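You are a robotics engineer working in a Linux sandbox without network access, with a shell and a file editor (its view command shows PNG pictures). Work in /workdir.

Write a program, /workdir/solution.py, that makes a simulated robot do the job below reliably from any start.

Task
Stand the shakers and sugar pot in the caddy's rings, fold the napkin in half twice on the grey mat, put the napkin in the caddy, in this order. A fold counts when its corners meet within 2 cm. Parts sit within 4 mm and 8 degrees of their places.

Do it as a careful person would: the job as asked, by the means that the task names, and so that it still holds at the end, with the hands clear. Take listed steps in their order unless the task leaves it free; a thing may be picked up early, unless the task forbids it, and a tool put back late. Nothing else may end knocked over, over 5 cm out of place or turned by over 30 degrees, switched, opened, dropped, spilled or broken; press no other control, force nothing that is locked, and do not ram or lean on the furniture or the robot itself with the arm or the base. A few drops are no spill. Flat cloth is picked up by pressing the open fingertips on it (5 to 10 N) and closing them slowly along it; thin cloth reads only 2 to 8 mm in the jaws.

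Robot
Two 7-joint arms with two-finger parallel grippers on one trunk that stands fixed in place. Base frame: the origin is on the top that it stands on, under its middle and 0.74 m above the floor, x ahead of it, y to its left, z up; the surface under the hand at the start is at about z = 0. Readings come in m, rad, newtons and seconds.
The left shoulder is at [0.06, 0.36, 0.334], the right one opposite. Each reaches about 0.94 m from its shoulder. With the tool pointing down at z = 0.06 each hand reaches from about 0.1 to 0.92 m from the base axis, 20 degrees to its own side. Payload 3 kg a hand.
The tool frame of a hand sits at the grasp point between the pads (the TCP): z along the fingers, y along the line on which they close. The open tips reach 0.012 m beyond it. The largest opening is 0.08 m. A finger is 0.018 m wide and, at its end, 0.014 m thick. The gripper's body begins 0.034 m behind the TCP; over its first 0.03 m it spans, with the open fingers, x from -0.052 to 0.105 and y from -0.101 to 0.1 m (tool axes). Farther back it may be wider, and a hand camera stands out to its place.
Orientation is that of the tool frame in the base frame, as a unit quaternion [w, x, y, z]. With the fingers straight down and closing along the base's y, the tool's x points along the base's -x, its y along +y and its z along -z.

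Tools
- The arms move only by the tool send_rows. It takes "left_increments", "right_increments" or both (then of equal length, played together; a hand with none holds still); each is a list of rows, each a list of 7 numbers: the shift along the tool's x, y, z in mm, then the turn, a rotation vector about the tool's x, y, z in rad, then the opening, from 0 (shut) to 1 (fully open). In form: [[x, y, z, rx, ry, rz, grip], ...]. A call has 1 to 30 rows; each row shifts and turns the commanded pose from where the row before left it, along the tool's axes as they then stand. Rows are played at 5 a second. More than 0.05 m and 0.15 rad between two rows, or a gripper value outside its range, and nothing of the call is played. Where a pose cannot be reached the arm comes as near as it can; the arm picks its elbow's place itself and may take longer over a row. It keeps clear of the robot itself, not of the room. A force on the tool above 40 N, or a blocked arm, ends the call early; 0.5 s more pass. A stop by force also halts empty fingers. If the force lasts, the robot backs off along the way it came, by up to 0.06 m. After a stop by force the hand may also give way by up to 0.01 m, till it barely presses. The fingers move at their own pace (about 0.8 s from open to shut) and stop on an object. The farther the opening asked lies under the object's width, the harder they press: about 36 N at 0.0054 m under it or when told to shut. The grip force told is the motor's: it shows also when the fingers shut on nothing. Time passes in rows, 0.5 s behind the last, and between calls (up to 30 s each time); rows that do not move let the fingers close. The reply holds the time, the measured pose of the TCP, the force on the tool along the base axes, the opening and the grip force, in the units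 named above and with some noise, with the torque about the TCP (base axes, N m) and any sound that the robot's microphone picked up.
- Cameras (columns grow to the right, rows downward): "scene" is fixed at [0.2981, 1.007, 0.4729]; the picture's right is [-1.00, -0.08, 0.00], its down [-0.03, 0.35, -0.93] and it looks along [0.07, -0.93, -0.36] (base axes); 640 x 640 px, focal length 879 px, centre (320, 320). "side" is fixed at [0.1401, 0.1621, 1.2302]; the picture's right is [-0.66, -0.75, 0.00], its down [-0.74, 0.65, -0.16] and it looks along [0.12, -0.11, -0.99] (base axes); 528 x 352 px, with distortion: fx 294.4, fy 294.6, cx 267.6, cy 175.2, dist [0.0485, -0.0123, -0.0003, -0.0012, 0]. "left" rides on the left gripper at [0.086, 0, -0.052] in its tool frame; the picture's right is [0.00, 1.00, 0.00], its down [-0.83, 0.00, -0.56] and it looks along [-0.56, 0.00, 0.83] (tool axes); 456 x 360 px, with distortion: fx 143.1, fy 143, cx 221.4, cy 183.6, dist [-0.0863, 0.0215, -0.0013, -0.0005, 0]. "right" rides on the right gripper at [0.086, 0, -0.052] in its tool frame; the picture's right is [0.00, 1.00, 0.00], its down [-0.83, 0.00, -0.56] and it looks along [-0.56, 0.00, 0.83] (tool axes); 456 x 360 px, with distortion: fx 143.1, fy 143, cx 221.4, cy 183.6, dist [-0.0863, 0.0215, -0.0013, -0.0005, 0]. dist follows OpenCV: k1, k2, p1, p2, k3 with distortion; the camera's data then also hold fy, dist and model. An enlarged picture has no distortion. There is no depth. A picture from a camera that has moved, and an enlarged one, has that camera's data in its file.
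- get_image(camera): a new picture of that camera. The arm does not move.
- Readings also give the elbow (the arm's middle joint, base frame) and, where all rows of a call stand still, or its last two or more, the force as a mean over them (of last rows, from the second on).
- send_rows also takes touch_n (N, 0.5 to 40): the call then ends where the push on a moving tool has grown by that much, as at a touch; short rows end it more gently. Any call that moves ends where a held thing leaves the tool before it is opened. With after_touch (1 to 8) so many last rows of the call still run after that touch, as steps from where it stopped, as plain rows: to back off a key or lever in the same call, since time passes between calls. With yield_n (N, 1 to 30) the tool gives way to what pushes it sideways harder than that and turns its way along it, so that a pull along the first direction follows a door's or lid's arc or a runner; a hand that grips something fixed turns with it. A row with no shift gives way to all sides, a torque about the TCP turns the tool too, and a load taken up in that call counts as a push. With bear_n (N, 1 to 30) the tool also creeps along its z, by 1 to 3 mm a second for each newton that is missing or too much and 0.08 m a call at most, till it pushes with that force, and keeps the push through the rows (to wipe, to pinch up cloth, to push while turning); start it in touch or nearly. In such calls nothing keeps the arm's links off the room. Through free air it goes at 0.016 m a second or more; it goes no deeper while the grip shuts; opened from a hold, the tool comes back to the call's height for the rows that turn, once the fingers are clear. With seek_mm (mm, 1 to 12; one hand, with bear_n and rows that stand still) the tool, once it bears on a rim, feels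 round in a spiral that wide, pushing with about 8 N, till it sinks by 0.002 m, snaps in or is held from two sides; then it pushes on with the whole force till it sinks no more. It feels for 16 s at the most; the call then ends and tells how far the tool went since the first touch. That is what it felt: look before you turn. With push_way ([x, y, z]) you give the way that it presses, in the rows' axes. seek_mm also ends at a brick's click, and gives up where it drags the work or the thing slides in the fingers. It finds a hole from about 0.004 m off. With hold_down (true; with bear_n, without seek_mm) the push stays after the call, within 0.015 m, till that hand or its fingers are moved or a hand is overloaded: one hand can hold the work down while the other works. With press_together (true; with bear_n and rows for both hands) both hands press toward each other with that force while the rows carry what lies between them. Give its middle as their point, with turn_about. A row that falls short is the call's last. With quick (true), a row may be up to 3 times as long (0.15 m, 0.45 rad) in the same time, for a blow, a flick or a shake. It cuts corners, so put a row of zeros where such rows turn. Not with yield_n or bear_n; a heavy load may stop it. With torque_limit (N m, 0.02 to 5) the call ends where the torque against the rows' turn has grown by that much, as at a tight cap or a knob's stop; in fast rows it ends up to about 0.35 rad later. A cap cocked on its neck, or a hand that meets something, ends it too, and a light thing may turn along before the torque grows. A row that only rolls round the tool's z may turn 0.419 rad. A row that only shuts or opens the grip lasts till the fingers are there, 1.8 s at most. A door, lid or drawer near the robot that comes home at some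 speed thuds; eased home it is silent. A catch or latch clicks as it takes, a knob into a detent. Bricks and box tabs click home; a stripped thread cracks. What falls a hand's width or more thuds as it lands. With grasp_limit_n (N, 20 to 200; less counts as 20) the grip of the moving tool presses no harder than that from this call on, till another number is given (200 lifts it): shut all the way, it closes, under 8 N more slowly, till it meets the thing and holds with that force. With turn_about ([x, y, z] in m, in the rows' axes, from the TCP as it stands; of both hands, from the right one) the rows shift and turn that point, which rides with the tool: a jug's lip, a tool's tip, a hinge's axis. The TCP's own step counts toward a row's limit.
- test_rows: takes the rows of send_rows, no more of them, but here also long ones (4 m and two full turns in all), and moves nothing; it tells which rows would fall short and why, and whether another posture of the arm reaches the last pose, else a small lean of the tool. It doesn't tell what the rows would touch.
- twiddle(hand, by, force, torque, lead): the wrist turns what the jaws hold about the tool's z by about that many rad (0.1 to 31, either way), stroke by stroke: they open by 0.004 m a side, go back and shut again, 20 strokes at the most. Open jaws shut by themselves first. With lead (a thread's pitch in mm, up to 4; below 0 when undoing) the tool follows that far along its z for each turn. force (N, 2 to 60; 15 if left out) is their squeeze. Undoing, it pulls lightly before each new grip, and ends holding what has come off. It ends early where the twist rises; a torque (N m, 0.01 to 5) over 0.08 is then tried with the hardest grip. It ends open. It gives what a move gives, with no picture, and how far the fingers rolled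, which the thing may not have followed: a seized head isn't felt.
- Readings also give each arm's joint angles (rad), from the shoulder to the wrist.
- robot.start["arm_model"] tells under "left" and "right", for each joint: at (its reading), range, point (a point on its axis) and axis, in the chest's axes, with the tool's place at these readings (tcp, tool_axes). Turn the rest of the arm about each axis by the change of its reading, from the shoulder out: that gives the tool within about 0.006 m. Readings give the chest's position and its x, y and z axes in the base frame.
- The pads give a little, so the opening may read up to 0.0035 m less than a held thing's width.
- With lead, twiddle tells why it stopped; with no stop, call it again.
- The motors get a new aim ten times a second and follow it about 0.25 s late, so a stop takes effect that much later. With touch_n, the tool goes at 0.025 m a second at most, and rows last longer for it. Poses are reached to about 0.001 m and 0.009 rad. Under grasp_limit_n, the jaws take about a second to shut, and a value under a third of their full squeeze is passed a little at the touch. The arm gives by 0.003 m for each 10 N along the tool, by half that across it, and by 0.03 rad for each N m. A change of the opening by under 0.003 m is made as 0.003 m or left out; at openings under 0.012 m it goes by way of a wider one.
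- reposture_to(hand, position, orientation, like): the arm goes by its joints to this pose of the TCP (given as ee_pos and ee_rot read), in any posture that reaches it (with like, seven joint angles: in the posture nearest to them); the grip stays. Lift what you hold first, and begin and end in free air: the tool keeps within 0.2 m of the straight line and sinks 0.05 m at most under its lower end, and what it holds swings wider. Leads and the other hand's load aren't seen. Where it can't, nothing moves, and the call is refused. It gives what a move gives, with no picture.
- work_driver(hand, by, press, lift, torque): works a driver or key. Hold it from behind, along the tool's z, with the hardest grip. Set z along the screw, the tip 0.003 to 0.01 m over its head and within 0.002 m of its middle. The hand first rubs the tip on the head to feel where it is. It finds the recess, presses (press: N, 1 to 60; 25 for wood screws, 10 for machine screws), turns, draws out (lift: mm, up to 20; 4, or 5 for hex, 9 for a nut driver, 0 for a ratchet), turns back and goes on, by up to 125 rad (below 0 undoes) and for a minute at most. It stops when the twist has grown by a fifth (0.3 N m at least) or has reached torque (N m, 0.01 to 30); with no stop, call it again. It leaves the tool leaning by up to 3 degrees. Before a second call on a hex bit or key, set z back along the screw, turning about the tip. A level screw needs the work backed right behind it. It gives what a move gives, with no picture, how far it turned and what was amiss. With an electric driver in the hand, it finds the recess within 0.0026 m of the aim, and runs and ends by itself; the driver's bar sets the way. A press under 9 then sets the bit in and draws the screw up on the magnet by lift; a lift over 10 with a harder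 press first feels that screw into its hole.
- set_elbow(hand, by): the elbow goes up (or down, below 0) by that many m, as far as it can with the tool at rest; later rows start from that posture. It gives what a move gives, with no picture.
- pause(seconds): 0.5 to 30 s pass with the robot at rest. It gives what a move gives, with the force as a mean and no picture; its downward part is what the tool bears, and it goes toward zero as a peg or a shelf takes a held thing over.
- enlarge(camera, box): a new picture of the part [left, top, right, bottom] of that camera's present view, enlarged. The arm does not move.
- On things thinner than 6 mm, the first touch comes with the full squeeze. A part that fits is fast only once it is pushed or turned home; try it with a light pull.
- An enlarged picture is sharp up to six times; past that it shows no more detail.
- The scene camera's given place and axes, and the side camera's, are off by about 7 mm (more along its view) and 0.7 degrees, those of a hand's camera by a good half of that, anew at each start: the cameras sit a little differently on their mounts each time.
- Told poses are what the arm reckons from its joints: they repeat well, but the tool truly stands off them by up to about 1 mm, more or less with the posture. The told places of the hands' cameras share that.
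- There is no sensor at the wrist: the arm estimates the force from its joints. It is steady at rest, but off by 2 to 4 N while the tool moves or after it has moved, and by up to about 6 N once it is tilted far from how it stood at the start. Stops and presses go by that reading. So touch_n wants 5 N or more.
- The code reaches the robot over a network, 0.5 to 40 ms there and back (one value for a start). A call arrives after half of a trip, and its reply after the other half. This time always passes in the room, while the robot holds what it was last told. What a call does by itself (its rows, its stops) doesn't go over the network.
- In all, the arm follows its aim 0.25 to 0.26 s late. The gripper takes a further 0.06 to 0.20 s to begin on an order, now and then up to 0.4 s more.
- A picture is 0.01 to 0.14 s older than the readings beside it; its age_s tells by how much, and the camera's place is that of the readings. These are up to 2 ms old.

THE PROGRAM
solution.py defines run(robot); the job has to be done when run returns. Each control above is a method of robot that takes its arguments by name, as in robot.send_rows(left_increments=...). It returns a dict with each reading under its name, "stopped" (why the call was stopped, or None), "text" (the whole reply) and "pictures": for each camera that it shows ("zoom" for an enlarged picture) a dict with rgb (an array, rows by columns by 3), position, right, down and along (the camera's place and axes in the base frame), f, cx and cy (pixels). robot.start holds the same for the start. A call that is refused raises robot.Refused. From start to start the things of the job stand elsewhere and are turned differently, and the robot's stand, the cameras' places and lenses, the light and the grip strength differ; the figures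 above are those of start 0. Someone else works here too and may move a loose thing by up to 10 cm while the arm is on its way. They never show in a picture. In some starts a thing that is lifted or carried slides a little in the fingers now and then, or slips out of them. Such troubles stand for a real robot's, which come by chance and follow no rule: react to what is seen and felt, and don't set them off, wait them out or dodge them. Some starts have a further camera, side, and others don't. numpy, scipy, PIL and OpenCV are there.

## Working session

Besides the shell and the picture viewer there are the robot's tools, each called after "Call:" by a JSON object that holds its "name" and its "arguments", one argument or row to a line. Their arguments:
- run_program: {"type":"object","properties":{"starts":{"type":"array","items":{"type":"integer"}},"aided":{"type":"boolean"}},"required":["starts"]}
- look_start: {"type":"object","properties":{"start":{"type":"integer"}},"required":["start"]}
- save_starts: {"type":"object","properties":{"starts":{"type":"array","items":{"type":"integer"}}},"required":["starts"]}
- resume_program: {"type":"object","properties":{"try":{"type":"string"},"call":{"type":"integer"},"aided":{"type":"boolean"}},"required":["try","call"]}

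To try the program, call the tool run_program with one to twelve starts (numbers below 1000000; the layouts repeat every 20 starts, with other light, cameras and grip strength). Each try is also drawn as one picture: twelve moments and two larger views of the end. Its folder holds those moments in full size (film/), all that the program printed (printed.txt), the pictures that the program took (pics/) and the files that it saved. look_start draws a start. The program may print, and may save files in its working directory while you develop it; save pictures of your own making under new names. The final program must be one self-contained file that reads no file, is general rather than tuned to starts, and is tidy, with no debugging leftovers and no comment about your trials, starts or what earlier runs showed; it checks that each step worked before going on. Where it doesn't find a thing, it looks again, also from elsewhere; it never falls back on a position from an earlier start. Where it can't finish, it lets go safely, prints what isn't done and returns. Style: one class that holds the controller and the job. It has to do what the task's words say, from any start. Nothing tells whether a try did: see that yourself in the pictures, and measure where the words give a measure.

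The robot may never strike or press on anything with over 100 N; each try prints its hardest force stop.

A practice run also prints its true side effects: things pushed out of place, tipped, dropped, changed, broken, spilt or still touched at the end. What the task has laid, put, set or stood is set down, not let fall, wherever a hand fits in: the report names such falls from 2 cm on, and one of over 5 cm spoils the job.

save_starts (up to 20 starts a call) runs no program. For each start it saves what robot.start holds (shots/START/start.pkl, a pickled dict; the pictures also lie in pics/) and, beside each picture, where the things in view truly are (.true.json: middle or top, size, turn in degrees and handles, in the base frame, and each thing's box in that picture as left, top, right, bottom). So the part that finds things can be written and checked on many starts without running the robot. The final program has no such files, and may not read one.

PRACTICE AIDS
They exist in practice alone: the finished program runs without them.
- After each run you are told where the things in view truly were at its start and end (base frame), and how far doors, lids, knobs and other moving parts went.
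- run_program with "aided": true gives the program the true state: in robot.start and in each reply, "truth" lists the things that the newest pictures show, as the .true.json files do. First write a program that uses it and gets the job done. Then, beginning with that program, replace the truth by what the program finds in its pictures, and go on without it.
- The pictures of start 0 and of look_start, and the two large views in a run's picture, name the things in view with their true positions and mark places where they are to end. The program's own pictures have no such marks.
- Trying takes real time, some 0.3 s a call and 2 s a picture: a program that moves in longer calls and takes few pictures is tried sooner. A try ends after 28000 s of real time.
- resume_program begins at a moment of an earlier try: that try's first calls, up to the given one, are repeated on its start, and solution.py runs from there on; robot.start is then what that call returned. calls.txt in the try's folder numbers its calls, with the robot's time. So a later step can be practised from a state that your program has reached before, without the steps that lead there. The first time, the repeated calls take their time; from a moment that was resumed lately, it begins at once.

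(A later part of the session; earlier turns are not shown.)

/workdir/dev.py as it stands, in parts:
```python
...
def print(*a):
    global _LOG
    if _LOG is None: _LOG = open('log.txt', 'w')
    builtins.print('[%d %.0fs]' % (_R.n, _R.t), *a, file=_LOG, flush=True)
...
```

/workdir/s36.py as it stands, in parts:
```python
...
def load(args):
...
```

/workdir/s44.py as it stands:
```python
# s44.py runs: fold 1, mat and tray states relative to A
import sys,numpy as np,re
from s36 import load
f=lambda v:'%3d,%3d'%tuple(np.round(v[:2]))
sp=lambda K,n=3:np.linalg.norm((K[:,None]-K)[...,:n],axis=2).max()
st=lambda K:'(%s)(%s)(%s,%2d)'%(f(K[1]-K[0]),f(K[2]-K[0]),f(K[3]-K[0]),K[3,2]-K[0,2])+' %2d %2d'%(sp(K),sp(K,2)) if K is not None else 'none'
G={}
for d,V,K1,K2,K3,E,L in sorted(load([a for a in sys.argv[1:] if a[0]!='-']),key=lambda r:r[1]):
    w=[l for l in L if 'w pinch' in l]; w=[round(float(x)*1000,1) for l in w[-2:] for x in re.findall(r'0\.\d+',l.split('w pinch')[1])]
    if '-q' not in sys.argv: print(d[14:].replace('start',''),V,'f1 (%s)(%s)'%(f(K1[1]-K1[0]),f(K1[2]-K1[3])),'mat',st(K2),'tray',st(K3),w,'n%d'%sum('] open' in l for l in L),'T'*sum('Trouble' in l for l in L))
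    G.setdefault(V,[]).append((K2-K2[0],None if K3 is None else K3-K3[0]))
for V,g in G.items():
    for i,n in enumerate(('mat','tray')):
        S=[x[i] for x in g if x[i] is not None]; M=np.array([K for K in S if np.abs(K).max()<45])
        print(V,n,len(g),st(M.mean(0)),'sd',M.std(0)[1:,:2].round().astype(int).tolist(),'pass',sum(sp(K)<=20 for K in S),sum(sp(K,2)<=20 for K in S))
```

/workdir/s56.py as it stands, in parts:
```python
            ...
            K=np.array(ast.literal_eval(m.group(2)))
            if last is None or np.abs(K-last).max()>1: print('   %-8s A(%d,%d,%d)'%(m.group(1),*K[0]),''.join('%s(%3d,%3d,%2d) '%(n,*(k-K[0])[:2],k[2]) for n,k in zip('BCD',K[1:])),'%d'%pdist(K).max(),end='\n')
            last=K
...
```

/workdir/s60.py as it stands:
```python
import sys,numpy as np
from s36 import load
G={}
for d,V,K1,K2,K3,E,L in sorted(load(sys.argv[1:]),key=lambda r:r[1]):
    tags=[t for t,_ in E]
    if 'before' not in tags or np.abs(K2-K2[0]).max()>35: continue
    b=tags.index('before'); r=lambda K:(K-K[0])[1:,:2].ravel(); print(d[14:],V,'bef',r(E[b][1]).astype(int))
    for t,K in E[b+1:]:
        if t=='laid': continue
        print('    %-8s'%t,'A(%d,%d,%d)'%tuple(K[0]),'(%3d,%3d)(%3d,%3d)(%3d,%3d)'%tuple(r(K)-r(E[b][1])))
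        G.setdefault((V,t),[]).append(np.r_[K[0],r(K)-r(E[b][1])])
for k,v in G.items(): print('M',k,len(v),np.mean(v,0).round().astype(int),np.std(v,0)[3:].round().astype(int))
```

```bash
cd /workdir; python3 s60.py 156; python3 s44.py 156 | cut -c1-85
```

```text
156_start320 0 bef [ 1  8 -2  0 15  0]
    xs100    A(494,-31,1) ( -1,  5)( -2,  7)(  0,  6)
    xs60     A(492,14,14) ( -3, 12)( -4,  9)( -5, 10)
    xs40     A(494,21,12) ( -3, 14)( -4, 11)( -4, 13)
    xs20     A(495,30,13) ( -3, 14)( -4, 11)( -2, 13)
    xs0      A(497,37,13) ( -4, 15)( -5, 13)(  0, 17)
    xpush1   A(497,35,11) ( -5, 15)( -6, 12)( -3, 15)
    xpush2   A(497,35,9) ( -5, 12)( -5, 10)( -6, 11)
    xpush3   A(497,34,8) ( -6, 12)( -6,  9)( -7, 10)
    xfwd     A(497,36,13) ( -6, 16)( -6, 14)( -1, 17)
    seen2    A(497,36,13) ( -6, 16)( -6, 14)(  1, 18)
156_start323 0 bef [  5   4  -1 -12  21 -12]
    xs100    A(496,-21,1) ( -3,  2)( -2,  4)( -2,  4)
    xs60     A(497,19,6) ( -4, 12)( -4, 11)( -3, 10)
    xs40     A(498,26,6) ( -4, 13)( -3, 11)( -3, 11)
    xs20     A(500,33,6) ( -5, 13)( -4, 12)( -3, 12)
    xs0      A(501,40,7) ( -6, 16)( -4, 14)( -2, 16)
    xpush1   A(501,40,6) ( -8, 14)( -7, 13)( -5, 13)
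    xpush2   A(501,40,6) (-11, 12)(-11, 11)( -9, 11)
    xpush3   A(500,39,6) (-13, 12)(-13, 11)(-11, 10)
    xfwd     A(500,41,6) (-11, 18)(-10, 17)( -4, 17)
    seen2    A(500,42,6) (-11, 17)(-10, 16)( -6, 16)
156_start326 0 bef [ 4  6  1 -1 17 -1]
    xs100    A(514,-33,1) ( -1,  0)( -2,  0)( -2,  3)
    xs60     A(512,14,13) ( -3,  2)( -3,  4)( -3,  5)
    xs40     A(514,21,8) ( -3,  3)( -4,  6)( -4,  7)
    xs20     A(514,31,9) ( -2,  4)( -3,  6)( -2,  8)
    xs0      A(515,40,10) ( -3,  4)( -3,  7)( -3,  9)
    xpush1   A(515,40,8) ( -2,  3)( -3,  5)( -4,  6)
    xpush2   A(515,40,7) ( -2, -3)( -2, -1)( -3, -1)
    xpush3   A(515,39,6) ( -2, -4)( -2, -3)( -2, -3)
    xfwd     A(514,45,8) (  0,  0)( -1,  2)(  0,  3)
    seen2    A(514,45,7) (  0,  0)( -1,  2)( -1,  4)
156_start332 0 bef [ 3  7  4 -3 21 -5]
    xs100    A(506,-33,1) ( -1, -1)(  0, -3)(  1,  1)
    xs60     A(503,15,14) ( -2,  1)( -1,  2)(  1,  4)
    xs40     A(504,21,8) ( -2,  3)(  0,  2)(  1,  5)
    xs20     A(505,32,9) ( -2,  3)(  0,  2)(  1,  5)
    xs0      A(505,43,9) ( -2,  2)(  0,  2)(  1,  5)
    xpush1   A(505,42,8) ( -2,  1)(  0,  0)(  0,  3)
    xpush2   A(505,42,8) ( -3, -4)( -2, -5)(  3, -3)
    xpush3   A(505,42,8) ( -4, -5)( -3, -6)(  4, -5)
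    xfwd     A(505,46,8) ( -3, -2)( -2, -3)(  5, -1)
    seen2    A(505,47,8) ( -4, -1)( -2, -3)(  5,  0)
156_start321 1 bef [  3   6  -4  -9  14 -10]
    xs100    A(489,-8,15) ( -2,  0)( -1,  3)(  3,  5)
    xs60     A(489,57,6) ( -1,  2)( -2, -1)(  3,  1)
    xs30     A(490,86,6) ( -2,  2)( -3, -1)(  2,  0)
    xs10     A(489,97,6) ( -1,  3)( -2, -1)(  3,  1)
    xz60     A(489,97,6) ( -2,  2)( -3, -1)(  2,  2)
    xz25     A(489,97,6) ( -2,  2)( -3, -1)(  1,  2)
    xs0      A(489,97,6) ( -2,  2)( -3, -1)(  1,  2)
    seen2    A(489,96,6) ( -2,  2)( -3, -1)(  0,  2)
156_start324 1 bef [  4   8 -13  17   6  15]
    xs100    A(514,-21,5) ( -3,  0)( -6, -4)( -7, -9)
    xs60     A(516,34,8) ( -4,  5)( -9,  2)(-12, -1)
    xs30     A(515,63,8) ( -4,  5)( -9,  2)(-11, -1)
    xs10     A(515,78,10) ( -4,  4)( -9,  1)(-12, -1)
    xz60     A(515,78,11) ( -4,  4)( -9,  2)(-11,  5)
    xz25     A(515,78,11) ( -4,  4)(-10,  1)(-12,  5)
    xs0      A(514,79,12) ( -3,  3)( -8,  1)(-10,  3)
    seen2    A(514,79,11) ( -4,  4)( -9,  1)(-10,  2)
156_start327 1 bef [ 4  6  2 -1 18 -2]
    xs100    A(508,-20,2) ( -1, -1)( -3,  3)( -5,  3)
    xs60     A(509,32,6) ( -3,  5)( -6,  9)( -8, 10)
    xs30     A(509,61,6) ( -2,  4)( -6,  8)( -8,  9)
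    xs10     A(509,77,7) ( -3,  4)( -6,  8)( -8,  9)
    xz60     A(509,77,9) ( -3,  4)( -6,  8)( -8,  9)
    xz25     A(509,77,9) ( -3,  4)( -7,  9)( -8,  9)
    xs0      A(509,77,9) ( -1,  5)( -6, 10)( -8,  9)
    seen2    A(508,77,9) (  0,  5)( -6, 10)( -5,  8)
156_start330 1 bef [ 4  6 -1  1 14  1]
    xs100    A(499,-17,17) ( -1,  3)( -6,  4)( -4,  5)
    xs60     A(499,41,6) ( -2,  5)( -6,  6)( -5,  7)
    xs30     A(499,70,6) ( -2,  5)( -7,  5)( -6,  7)
    xs10     A(499,85,6) ( -2,  5)( -6,  6)( -5,  8)
    xz60     A(499,86,8) ( -2,  4)( -6,  6)( -6,  8)
    xz25     A(499,86,8) ( -2,  4)( -7,  6)( -6,  7)
    xs0      A(499,85,6) ( -2,  5)( -6,  5)( -5,  4)
    seen2    A(499,86,7) ( -2,  4)( -4, -8)( -1,-10)
156_start322 2 bef [  1   8 -25   5   4  23]
    xs100    A(512,-29,1) (  0, -1)( -1, -5)( -7, -7)
    xs60     A(511,14,7) ( -2,  3)( -4,  1)( -8,  2)
    xs40     A(513,24,7) ( -2,  3)( -4,  1)( -9,  2)
    xs20     A(514,32,6) ( -2,  3)( -4,  0)( -9,  2)
    xs0      A(515,45,6) ( -3,  3)( -4, -2)(-11,  1)
    xup      A(515,45,6) ( -3,  2)( -5, -3)(-12, -1)
    xdown    A(515,45,6) ( -4,  2)( -6, -2)(-14, -1)
    xtwist1  A(515,45,6) ( -4,  2)( -6, -2)(-14, -1)
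    xtwist2  A(515,45,6) ( -4,  2)( -6, -2)(-14, -1)
    xback    A(515,46,6) ( -4,  2)( -7, -3)(-15, -1)
    seen2    A(514,48,6) ( -4,  2)( -6, -2)(-14,  0)
156_start328 2 bef [ 5  6 -1  3 18  0]
    xs100    A(516,-50,1) ( -2,  2)( -2,  2)( -1,  4)
    xs60     A(511,14,26) ( -2, -5)( -3, -3)(  1,  0)
    xs40     A(513,14,17) ( -2, -1)( -2,  1)( -1,  3)
    xs20     A(515,17,12) ( -2,  3)( -3,  5)( -1,  8)
    xs0      A(517,27,12) ( -3,  3)( -3,  5)( -1,  9)
    xup      A(517,26,10) ( -3,  4)( -3,  6)( -3,  9)
    xdown    A(517,26,9) ( -3,  3)( -4,  5)( -2,  8)
    xtwist1  A(517,26,10) ( -3,  3)( -3,  5)(  1,  9)
    xtwist2  A(517,26,10) ( -2,  3)( -3,  5)(  6, 11)
    xback    A(517,27,11) ( -2,  3)( -3,  5)(  5, 11)
    seen2    A(517,27,10) ( -2,  2)( -3,  5)(  3, 10)
156_start331 2 bef [ 3  5 -3  3  9 13]
    xs100    A(537,-63,8) ( -5,  8)(-15, 14)(-18, 18)
    xs60     A(532,23,43) ( -5,-13)(-16,-12)(-20,-11)
    xs40     A(535,19,36) ( -5, -9)(-17, -4)(-21,  2)
    xs20     A(535,14,26) ( -4, -2)(-16,  9)(-20, 15)
    xs0      A(538,14,19) ( -7, 10)(-20, 20)(-22, 27)
    xup      A(538,14,19) ( -8, 10)(-20, 21)(-26, 25)
    xdown    A(538,14,19) ( -9, 11)(-22, 20)(-28, 24)
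    xtwist1  A(538,14,19) ( -9, 11)(-22, 20)(-28, 24)
    xtwist2  A(539,14,19) ( -9, 11)(-22, 20)(-28, 24)
    xback    A(539,14,16) ( -9, 13)(-23, 23)(-27, 28)
    seen2    A(539,14,16) ( -9, 13)(-23, 23)(-27, 28)
156_start334 2 bef [ 5  9 -2  6 19  3]
    xs100    A(525,-60,9) ( -8,  9)(-14, 16)(-17, 16)
    xs60     A(522,24,39) ( -8,-17)(-18,-12)(-20,-10)
    xs40     A(525,16,34) ( -9, -7)(-19,  2)(-21,  2)
    xs20     A(527,14,23) ( -7,  0)(-18, 11)(-21, 12)
    xs0      A(530,14,18) ( -8, 10)(-19, 21)(-21, 22)
    xup      A(530,14,19) ( -8, 10)(-21, 21)(-24, 22)
    xdown    A(530,14,18) ( -8, 10)(-21, 21)(-25, 21)
    xtwist1  A(530,14,18) ( -8, 10)(-21, 21)(-24, 21)
    xtwist2  A(531,14,18) ( -9, 10)(-22, 21)(-20, 22)
    xback    A(532,14,16) ( -9, 12)(-22, 23)(-21, 24)
    seen2    A(532,14,16) ( -9, 12)(-22, 23)(-23, 23)
M ('0', 'xs100') 4 [502 -30   1  -2   2  -2   2  -1   4] [1 2 1 4 1 2]
M ('0', 'xs60') 4 [501  16  12  -3   7  -3   6  -2   7] [1 5 1 4 2 3]
M ('0', 'xs40') 4 [502  22   8  -3   8  -3   8  -2   9] [1 5 2 4 2 3]
M ('0', 'xs20') 4 [504  32   9  -3   8  -3   8  -2  10] [1 5 2 4 2 3]
M ('0', 'xs0') 4 [504  40  10  -4   9  -3   9  -1  12] [1 6 2 5 2 5]
M ('0', 'xpush1') 4 [504  39   8  -4   8  -4   8  -3   9] [2 6 3 5 2 5]
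M ('0', 'xpush2') 4 [504  39   8  -5   4  -5   4  -4   4] [3 8 4 7 4 7]
M ('0', 'xpush3') 4 [504  38   7  -6   4  -6   3  -4   3] [4 8 4 7 6 7]
M ('0', 'xfwd') 4 [504  42   9  -5   8  -5   8   0   9] [4 9 4 8 3 8]
M ('0', 'seen2') 4 [504  42   8  -5   8  -5   7   0  10] [4 9 4 8 4 8]
M ('1', 'xs100') 4 [502 -16  10  -2   0  -4   2  -3   1] [1 2 2 3 4 6]
M ('1', 'xs60') 4 [503  41   6  -2   4  -6   4  -6   4] [1 1 2 4 6 4]
M ('1', 'xs30') 4 [503  70   6  -2   4  -6   4  -6   4] [1 1 2 3 5 4]
M ('1', 'xs10') 4 [503  84   7  -2   4  -6   4  -6   4] [1 1 2 4 6 4]
M ('1', 'xz60') 4 [503  84   8  -3   4  -6   4  -6   6] [1 1 2 3 5 3]
M ('1', 'xz25') 4 [503  84   8  -3   4  -7   4  -6   6] [1 1 2 4 5 3]
M ('1', 'xs0') 4 [503  84   8  -2   4  -6   4  -6   4] [1 1 2 4 4 3]
M ('1', 'seen2') 4 [502  84   8  -2   4  -6   0  -4   0] [1 1 2 6 4 7]
M ('2', 'xs100') 4 [522 -50   5  -4   4  -8   7 -11   8] [ 3  4  7  9  7 10]
M ('2', 'xs60') 4 [519  19  29  -4  -8 -10  -6 -12  -5] [2 8 7 6 9 6]
M ('2', 'xs40') 4 [522  18  24  -4  -4 -10   0 -13   2] [3 5 8 2 8 0]
M ('2', 'xs20') 4 [523  19  17  -4   1 -10   6 -13   9] [2 2 7 4 8 5]
M ('2', 'xs0') 4 [525  25  14  -5   6 -12  11 -14  15] [ 2  4  8 10  9 10]
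M ('2', 'xup') 4 [525  25  14  -6   6 -12  11 -16  14] [ 2  4  8 10  9 10]
M ('2', 'xdown') 4 [525  25  13  -6   6 -13  11 -17  13] [ 3  4  8 10 10 10]
M ('2', 'xtwist1') 4 [525  25  13  -6   6 -13  11 -16  13] [ 3  4  9 10 11 10]
M ('2', 'xtwist2') 4 [526  25  13  -6   6 -13  11 -14  14] [ 3  4  9 10 13 10]
M ('2', 'xback') 4 [526  25  12  -6   8 -14  12 -14  16] [ 3  5  9 11 12 11]
M ('2', 'seen2') 4 [526  26  12  -6   7 -14  12 -15  15] [ 3  5  9 11 12 11]
156_320 0 f1 (  1,  4)( -1, -8) mat (  0,  8)( -2,  0)( 11,  4,13) 17 13 tray ( -5, 2
156_323 0 f1 (  4,  2)(  1, -6) mat (  3,  5)( -1,-11)( 10, -7, 2) 16 16 tray ( -6, 2
156_326 0 f1 (  4,  4)(  0, -7) mat (  3,  6)( -2,  0)(  7,  4, 5)  9  9 tray (  4,  
156_332 0 f1 (  4,  4)( -1, -5) mat (  2,  7)(  1, -2)( 13,  0, 3) 13 13 tray ( -1,  
156_321 1 f1 (  2,  3)( -1, -9) mat (  2,  6)( -1, -9)( 13, -5,12) 19 15 tray (  1,  
156_324 1 f1 (  4,  6)(  0, -3) mat (  3,  8)(-15, 15)(  2, 15,14) 22 21 tray (  0, 1
156_327 1 f1 (  4,  4)(  1, -4) mat (  3,  7)(  0,  0)( 12,  0, 3) 12 12 tray (  4, 1
156_330 1 f1 (  4,  5)(  0, -8) mat (  2,  7)( -3,  0)(  8,  5,12) 15 12 tray (  2, 1
156_322 2 f1 (  1,  6)(  0,-12) mat ( -1,  8)(-25,  0)( -2, 25, 3) 33 33 tray ( -3, 1
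156_328 2 f1 (  5,  4)(  1, -4) mat (  3,  6)( -2,  3)( 11,  2, 7) 13 13 tray (  3,  
156_331 2 f1 (  3,  3)( -4,-12) mat (  1,  6)( -4,  3)(  5, 14, 9) 17 14 tray ( -6, 1
156_334 2 f1 (  5,  5)(  0, -4) mat (  4,  9)( -3,  4)( 13,  3, 8) 16 16 tray ( -4, 2
0 mat 4 (  2,  6)( -1, -3)( 10,  0, 5) 11 11 sd [[1, 1], [1, 5], [2, 4]] pass 4 4
0 tray 4 ( -2, 14)( -4,  3)( 18,  5, 3) 22 22 sd [[4, 8], [5, 7], [4, 8]] pass 1 1
1 mat 4 (  2,  7)( -5,  2)(  9,  4,10) 14 13 sd [[0, 1], [6, 9], [4, 7]] pass 3 3
1 tray 4 (  2, 10)(-10,  2)(  9,  2, 5) 18 18 sd [[1, 1], [7, 12], [8, 11]] pass 1 1
2 mat 4 (  2,  7)( -8,  2)(  7, 11, 6) 17 17 sd [[2, 1], [10, 2], [6, 9]] pass 3 3
2 tray 4 ( -2, 14)(-21, 16)( -3, 25, 0) 27 26 sd [[3, 5], [10, 11], [15, 11]] pass 0 
```

```bash
cd /workdir && cat > s61.py <<'EOF'
# s61.py runs: fold 2 phases
import sys,re,numpy as np
from s36 import load
from scipy.spatial.distance import pdist
R=[]
for d,V,K1,K2,K3,E,L in load(sys.argv[1:]):
    tags=[t for t,_ in E]
    if 'let' not in tags: continue
    i=tags.index('let'); f=lambda v:'(%3d,%3d,%2d)'%tuple(v); g=lambda v:'(%3d,%3d)'%tuple(v[:2])
    k=[n for n,l in enumerate(L) if 'K let' in l][0]
    w=[l for l in L[:k] if 'w pinch' in l][-1].split('w pinch')[1]; w=[round(float(x)*1000,1) for x in re.findall(r'0\.\d+',w)]
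    tcp=np.array(eval([l for l in L[:k] if '] tcp ' in l][-1].split('tcp ')[1]))*1000
    aim=[np.round(np.array([float(x) if x!='None' else 0 for x in l.split()[-2:]])*1000).astype(int).tolist() for l in L[:k] if re.search('aim (left|right)',l)][-2:]
    held=[K for t,K in E[:i] if t=='held'][-1]; mid=[K for t,K in E[:i] if t=='mid'][-1]; laid=E[i-1][1]; let=E[i][1]
    R.append((pdist(K2).max(),'%s f1 %s %s w%s aimR%s held C%s D%s | Aslide%s laid C%s D%s let C%s D%s | end C%s D%s %d'%(d[14:].replace('start',''),g(K1[2]-K1[3]),'z%2d,%2d'%(K1[2,2],K1[3,2]),w,aim[1],f(held[2]-tcp[1]*[1,1,0]),f(held[3]-tcp[1]*[1,1,0]),g(laid[0]-mid[0]),f(laid[2]-laid[0]),f(laid[3]-laid[0]),g(let[2]-let[0]),g(let[3]-let[0]),g(K2[2]-K2[0]),g(K2[3]-K2[0]),pdist(K2).max())))
for s,l in sorted(R): print(l)
EOF
python3 s61.py 154 155 156
```

```text
156_326 f1 (  0, -7) z13, 8 w[3.1, 3.1] aimR[-1, -8] held C(  8,-34,19) D(  5,-26,13) | Aslide(  6, -4) laid C( 39,  6,15) D( 36, 14, 8) let C(  3,  2) D( 18,  8) | end C( -2,  0) D(  7,  4) 9
154_301 f1 ( -1, -6) z15, 8 w[10.6, 4.0] aimR[0, -8] held C(  8,-37,18) D(  7,-28,14) | Aslide(  6, -7) laid C( 37,  6,12) D( 36, 16, 7) let C(  1,  3) D( 16, 13) | end C( -3,  2) D(  7,  4) 10
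154_303 f1 ( -2, -8) z14, 9 w[9.9, 3.5] aimR[-2, -9] held C(  9,-38,18) D(  8,-29,15) | Aslide(  4, -5) laid C( 42,  4,11) D( 42, 12, 8) let C(  1,  0) D( 21,  7) | end C(  0,  1) D( 11,  3) 11
155_312 f1 (  1, -8) z10, 5 w[4.1, 3.6] aimR[-1, -7] held C(  7,-37,22) D(  6,-26,14) | Aslide(  0, -2) laid C( 41,  4,13) D( 40, 15, 5) let C(  1,  3) D( 17, 13) | end C( -3,  2) D(  6,  9) 11
156_327 f1 (  1, -4) z14, 9 w[2.5, 3.1] aimR[-2, -9] held C( 10,-37,21) D( 10,-31,16) | Aslide(  4, -6) laid C( 43,  6,13) D( 43, 12,10) let C(  3,  0) D( 17,  6) | end C(  0,  0) D( 12,  0) 12
155_314 f1 ( -1, -9) z14, 8 w[7.2, 3.2] aimR[-1, -10] held C(  8,-37,19) D(  6,-27,15) | Aslide(  4, -5) laid C( 35,  5,11) D( 33, 15, 5) let C( -4,  1) D( 11, 11) | end C( -6,  0) D(  4,  6) 12
155_315 f1 (  0, -4) z14, 9 w[6.6, 3.5] aimR[-3, -7] held C( 13,-33,24) D( 10,-28,16) | Aslide(  5, -5) laid C( 39,  4,16) D( 39, 11,10) let C(  0,  1) D( 13,  7) | end C( -4,  1) D(  8,  2) 13
154_308 f1 (  0, -6) z14, 9 w[8.8, 3.5] aimR[-2, -8] held C( 10,-35,22) D(  8,-28,14) | Aslide(  6, -5) laid C( 33,  7,12) D( 31, 14, 5) let C( -7,  5) D( 10, 11) | end C( -8,  5) D(  3,  6) 13
156_328 f1 (  1, -4) z14,10 w[10.3, 4.4] aimR[-4, -8] held C( 10,-37,22) D( 11,-30,17) | Aslide(  5, -5) laid C( 41,  7,11) D( 41, 12, 6) let C(  0,  3) D( 19,  7) | end C( -2,  3) D( 11,  2) 13
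156_332 f1 ( -1, -5) z14, 9 w[8.5, 4.8] aimR[-1, -6] held C( 11,-34,19) D( 12,-27,16) | Aslide(  4, -3) laid C( 42,  4,11) D( 42, 11, 8) let C(  3, -1) D( 23,  8) | end C(  1, -2) D( 13,  0) 13
154_307 f1 (  0, -4) z13, 9 w[8.0, 3.2] aimR[-1, -6] held C( 13,-34,22) D( 13,-29,17) | Aslide(  6, -6) laid C( 41,  7,12) D( 41, 12, 9) let C( -2,  1) D( 16,  6) | end C( -2,  1) D( 11,  2) 14
154_304 f1 (  1, -6) z13, 8 w[10.6, 3.8] aimR[-2, -10] held C( 11,-35,24) D(  9,-29,15) | Aslide(  4, -3) laid C( 38,  1,15) D( 37,  8, 9) let C( -2, -2) D( 13,  3) | end C( -4, -3) D(  8, -1) 14
155_325 f1 ( -1, -4) z13, 9 w[10.8, 3.7] aimR[-2, -9] held C(  9,-37,18) D(  9,-31,15) | Aslide(  0, -4) laid C( 48,  3,15) D( 48,  8,12) let C(  3, -1) D( 22,  3) | end C(  0, -2) D( 14, -2) 14
155_373 f1 (  2, -3) z13,10 w[2.5, 3.2] aimR[1, -2] held C( 12,-31,30) D(  8,-24,23) | Aslide( -1, -2) laid C( 46,  8,19) D( 44, 16,11) let C( -4,  2) D( 14, 10) | end C( -3,  2) D( 10,  2) 14
155_329 f1 ( -1, -7) z14, 8 w[4.0, 3.3] aimR[0, -6] held C(  9,-35,20) D(  5,-27,13) | Aslide(  1, -5) laid C( 41,  6,11) D( 37, 14, 5) let C( -3,  5) D( 16, 12) | end C( -6,  4) D(  6,  8) 14
155_318 f1 ( -1, -7) z13, 8 w[3.9, 3.1] aimR[1, -6] held C( 10,-35,19) D(  6,-27,14) | Aslide(  1, -5) laid C( 45,  5,13) D( 42, 14, 6) let C( -4,  5) D( 17, 12) | end C( -4,  5) D(  8,  9) 15
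154_306 f1 ( -2,-10) z13, 7 w[8.4, 3.4] aimR[1, -8] held C(  6,-37,18) D(  4,-25,13) | Aslide(  5, -7) laid C( 34,  6,14) D( 33, 19, 7) let C( -5,  3) D( 14, 13) | end C( -5,  2) D(  7,  6) 15
156_330 f1 (  0, -8) z14, 8 w[7.9, 3.4] aimR[-1, -8] held C(  8,-36,18) D(  6,-27,11) | Aslide(  6, -5) laid C( 37,  3,13) D( 36, 13, 8) let C( -3,  1) D( 17, 10) | end C( -3,  0) D(  8,  5) 15
155_310 f1 ( -1, -8) z13, 7 w[4.7, 3.1] aimR[-1, -7] held C(  6,-35,19) D(  3,-24,14) | Aslide( -6, -3) laid C( 46,  3,13) D( 45, 14, 8) let C( -9,  3) D( 19,  9) | end C( -8,  2) D(  8,  2) 16
155_316 f1 ( -2, -6) z15, 9 w[2.6, 3.2] aimR[0, -8] held C(  9,-34,19) D(  6,-27,13) | Aslide(  1, -4) laid C( 43,  6,13) D( 40, 14, 8) let C( -3,  0) D( 21,  8) | end C( -3,  0) D( 11,  1) 16
156_334 f1 (  0, -4) z14,10 w[8.0, 3.4] aimR[-1, -5] held C(  9,-34,19) D(  7,-28,13) | Aslide(  0, -4) laid C( 44,  5,13) D( 43, 12, 7) let C( -1,  3) D( 21,  7) | end C( -3,  4) D( 13,  3) 16
156_323 f1 (  1, -6) z13, 8 w[9.8, 3.9] aimR[-2, -10] held C( 11,-36,22) D(  9,-29,14) | Aslide(  2, -5) laid C( 41, -4,15) D( 40,  4,10) let C(  1,-10) D( 17, -2) | end C( -1,-11) D( 10, -7) 16
154_300 f1 (  1, -6) z14, 9 w[8.9, 3.2] aimR[-2, -6] held C( 10,-33,21) D(  6,-26,13) | Aslide(  0, -4) laid C( 44,  6,18) D( 40, 13,10) let C( -4,  3) D( 21,  9) | end C( -4,  4) D( 11,  4) 16
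156_331 f1 ( -4,-12) z 9, 8 w[8.7, 3.9] aimR[1, 3] held C( 10,-29,23) D(  4,-18,12) | Aslide(  3, -3) laid C( 40,  8,14) D( 37, 22, 4) let C( -4,  5) D( 14, 19) | end C( -4,  3) D(  5, 14) 17
156_320 f1 ( -1, -8) z14, 8 w[8.6, 4.0] aimR[-1, -10] held C(  7,-37,18) D(  7,-28,14) | Aslide(  3, -5) laid C( 40,  4,12) D( 39, 14, 7) let C( -1,  0) D( 19,  8) | end C( -2,  0) D( 11,  4) 17
155_319 f1 ( -1, -1) z 5, 5 w[8.9, 3.6] aimR[-1, -3] held C( 10,-32,19) D(  7,-27,12) | Aslide(  6, -4) laid C( 42,  8,15) D( 40, 14,10) let C( -1,  5) D( 20,  9) | end C( -2,  5) D( 12,  4) 18
156_321 f1 ( -1, -9) z14, 7 w[3.2, 4.1] aimR[-1, -9] held C(  6,-38,20) D(  5,-27,14) | Aslide( -9, -1) laid C( 49, -5,14) D( 50,  7, 8) let C( 63, -2) D( 59,  4) | end C( -1, -9) D( 13, -5) 19
154_311 f1 (  1, -6) z15, 8 w[6.7, 3.8] aimR[-2, -9] held C( 15,-31,24) D(  8,-23,15) | Aslide(  3, -4) laid C( 46,  6,14) D( 42, 17, 7) let C(  0,  1) D( 24, 14) | end C(  0,  0) D( 14,  7) 19
154_302 f1 (  2, -3) z14, 9 w[10.9, 3.6] aimR[-1, -6] held C(  9,-29,31) D(  5,-21,22) | Aslide( -5, -4) laid C( 42,  8,23) D( 40, 17,14) let C(-13,  4) D( 13,  7) | end C(-14,  4) D(  7,  1) 21
156_324 f1 (  0, -3) z15, 1 w[9.0, 2.0] aimR[-4, -5] held C(  3,-30,17) D(  0,-27,14) | Aslide( -2, -3) laid C( 40, 13, 9) D( 35, 16, 5) let C(-15, 16) D( 14, 23) | end C(-15, 15) D(  2, 15) 22
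155_317 f1 ( -1, -7) z14, 8 w[3.5, 4.0] aimR[-1, -10] held C(  7,-37,19) D(  6,-26,14) | Aslide( -2, -4) laid C( 47,  6,20) D( 43, 16,10) let C( 49,  2) D( 59, 16) | end C(-20, -6) D(-14,  4) 24
155_353 f1 (  2, -1) z13,11 w[10.5, 2.1] aimR[-6, -3] held C( 12,-14,35) D( 16,-15,20) | Aslide(  1, -3) laid C( 35, 29,19) D( 50, 26,10) let C(  4, 13) D( 26, 15) | end C(  4, 10) D( 28,  7) 29
156_322 f1 (  0,-12) z10, 4 w[2.5, 3.8] aimR[1, -7] held C( 17,-22,29) D(  0,-16,20) | Aslide(  1, -4) laid C( 48, 14,19) D( 32, 25,11) let C( 49, 12) D( 42, 31) | end C(-25,  0) D( -2, 25) 33
154_309 f1 ( -2, -7) z14, 6 w[9.9, 3.0] aimR[-2, -8] held C( 10,-38,19) D(  6,-28,12) | Aslide(  5, -6) laid C( 37,  4,13) D( 35, 14, 6) let C(  2,  0) D( 18, 13) | end C(  1,189) D(-21,200) 201
154_305 f1 ( -9, -6) z14, 3 w[2.2, 9.6] aimR[-1, -5] held C(  3,-29,40) D( 13,-17,11) | Aslide(  0, -1) laid C( 23,-12,39) D(122,169, 1) let C( -2,-21) D(121,175) | end C( -2,-27) D(102,182) 233
```

```bash
cd /workdir; grep -n "OVER_RIM" -B3 -A3 src/05_const.py; grep -n "OVER_RIM" src/*.py; cat e.py; wc -l src/*.py
```

```text
60-DRAPE = ((0.27, 0.125), (0.305, 0.125), (0.26, 0.125), (0.235, 0.12))
61-# The way of the folded napkin's closed edge into the tray: how far short of its place, and how high.
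62-TRAIL = 0.045
63:OVER_RIM = ((0.18, 0.075), (0.06, 0.075), (0.03, 0.055), (0.003, 0.025), (0.0, 0.012), (0.0, CADDY_FLOOR + 0.004))
64-# In the tray: where the top corner belongs, from the outermost one, and how near and how far right the fingers may press.
65-TOP_INSET, NUDGE_BOUNDS = np.array([0.007, 0.007]), np.array([-0.068, -0.093])
66-ROUNDS, TURNS, NUDGES = 18, 3, 6
src/05_const.py:63:OVER_RIM = ((0.18, 0.075), (0.06, 0.075), (0.03, 0.055), (0.003, 0.025), (0.0, 0.012), (0.0, CADDY_FLOOR + 0.004))
src/80_napkin.py:413:        self.carry({"left": end}, OVER_RIM, 0.01)
_carry = CaddyJob.carry
V = 0
def carry(self, grips, stations, step=0.015):
    if stations is not OVER_RIM: return _carry(self, grips, stations, step)
    low = CADDY_FLOOR + 0.004
    def go(tag, *st, g=grips):
        _carry(self, g, st, step); trueK(self, 'x' + tag)
    if V in (0, 2):
        go('s100', OVER_RIM[0], (0.1, 0.075)); go('s60', OVER_RIM[1]); go('s40', (0.04, 0.062)); go('s20', (0.03, 0.055), (0.02, 0.044)); go('s0', *OVER_RIM[3:])
    if V == 0:
        for k in (1, 2, 3): go('push%d' % k, (0.007 * k, low))
        go('fwd', (0.0, low))
    if V == 2:
        go('up', (0.004, 0.025), (0.025, 0.065), (0.06, 0.1)); go('down', (0.025, 0.065), (0.008, 0.025), (0.006, low))
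        g = grips['left']
        for k in (1, 2):
            go('twist%d' % k, (0.006, low), g={'left': g._replace(rotation=Rotation.from_euler('z', 0.12 * k) * g.rotation)})
        go('back', (0.0, low))
    if V == 1:
        go('s100', (0.18, 0.09), (0.1, 0.105)); go('s60', (0.06, 0.105)); go('s30', (0.03, 0.105)); go('s10', (0.01, 0.1))
        go('z60', (0.002, 0.06)); go('z25', (0.0, 0.025)); go('s0', (0.0, 0.012), (0.0, low))
CaddyJob.carry = carry
@guarded
def run(robot):
    global V
    job = begin(robot); V = layout(job) % 3; print('VAR', V)
    skip_things(job); job.fold_and_carry()
   13 src/00_head.py
   66 src/05_const.py
   70 src/10_geom.py
  126 src/20_pics.py
  183 src/30_things.py
  200 src/40_napkin.py
   43 src/45_hand.py
  193 src/60_ctrl.py
  253 src/70_stand.py
  526 src/80_napkin.py
    4 src/90_run.py
 1677 total
```

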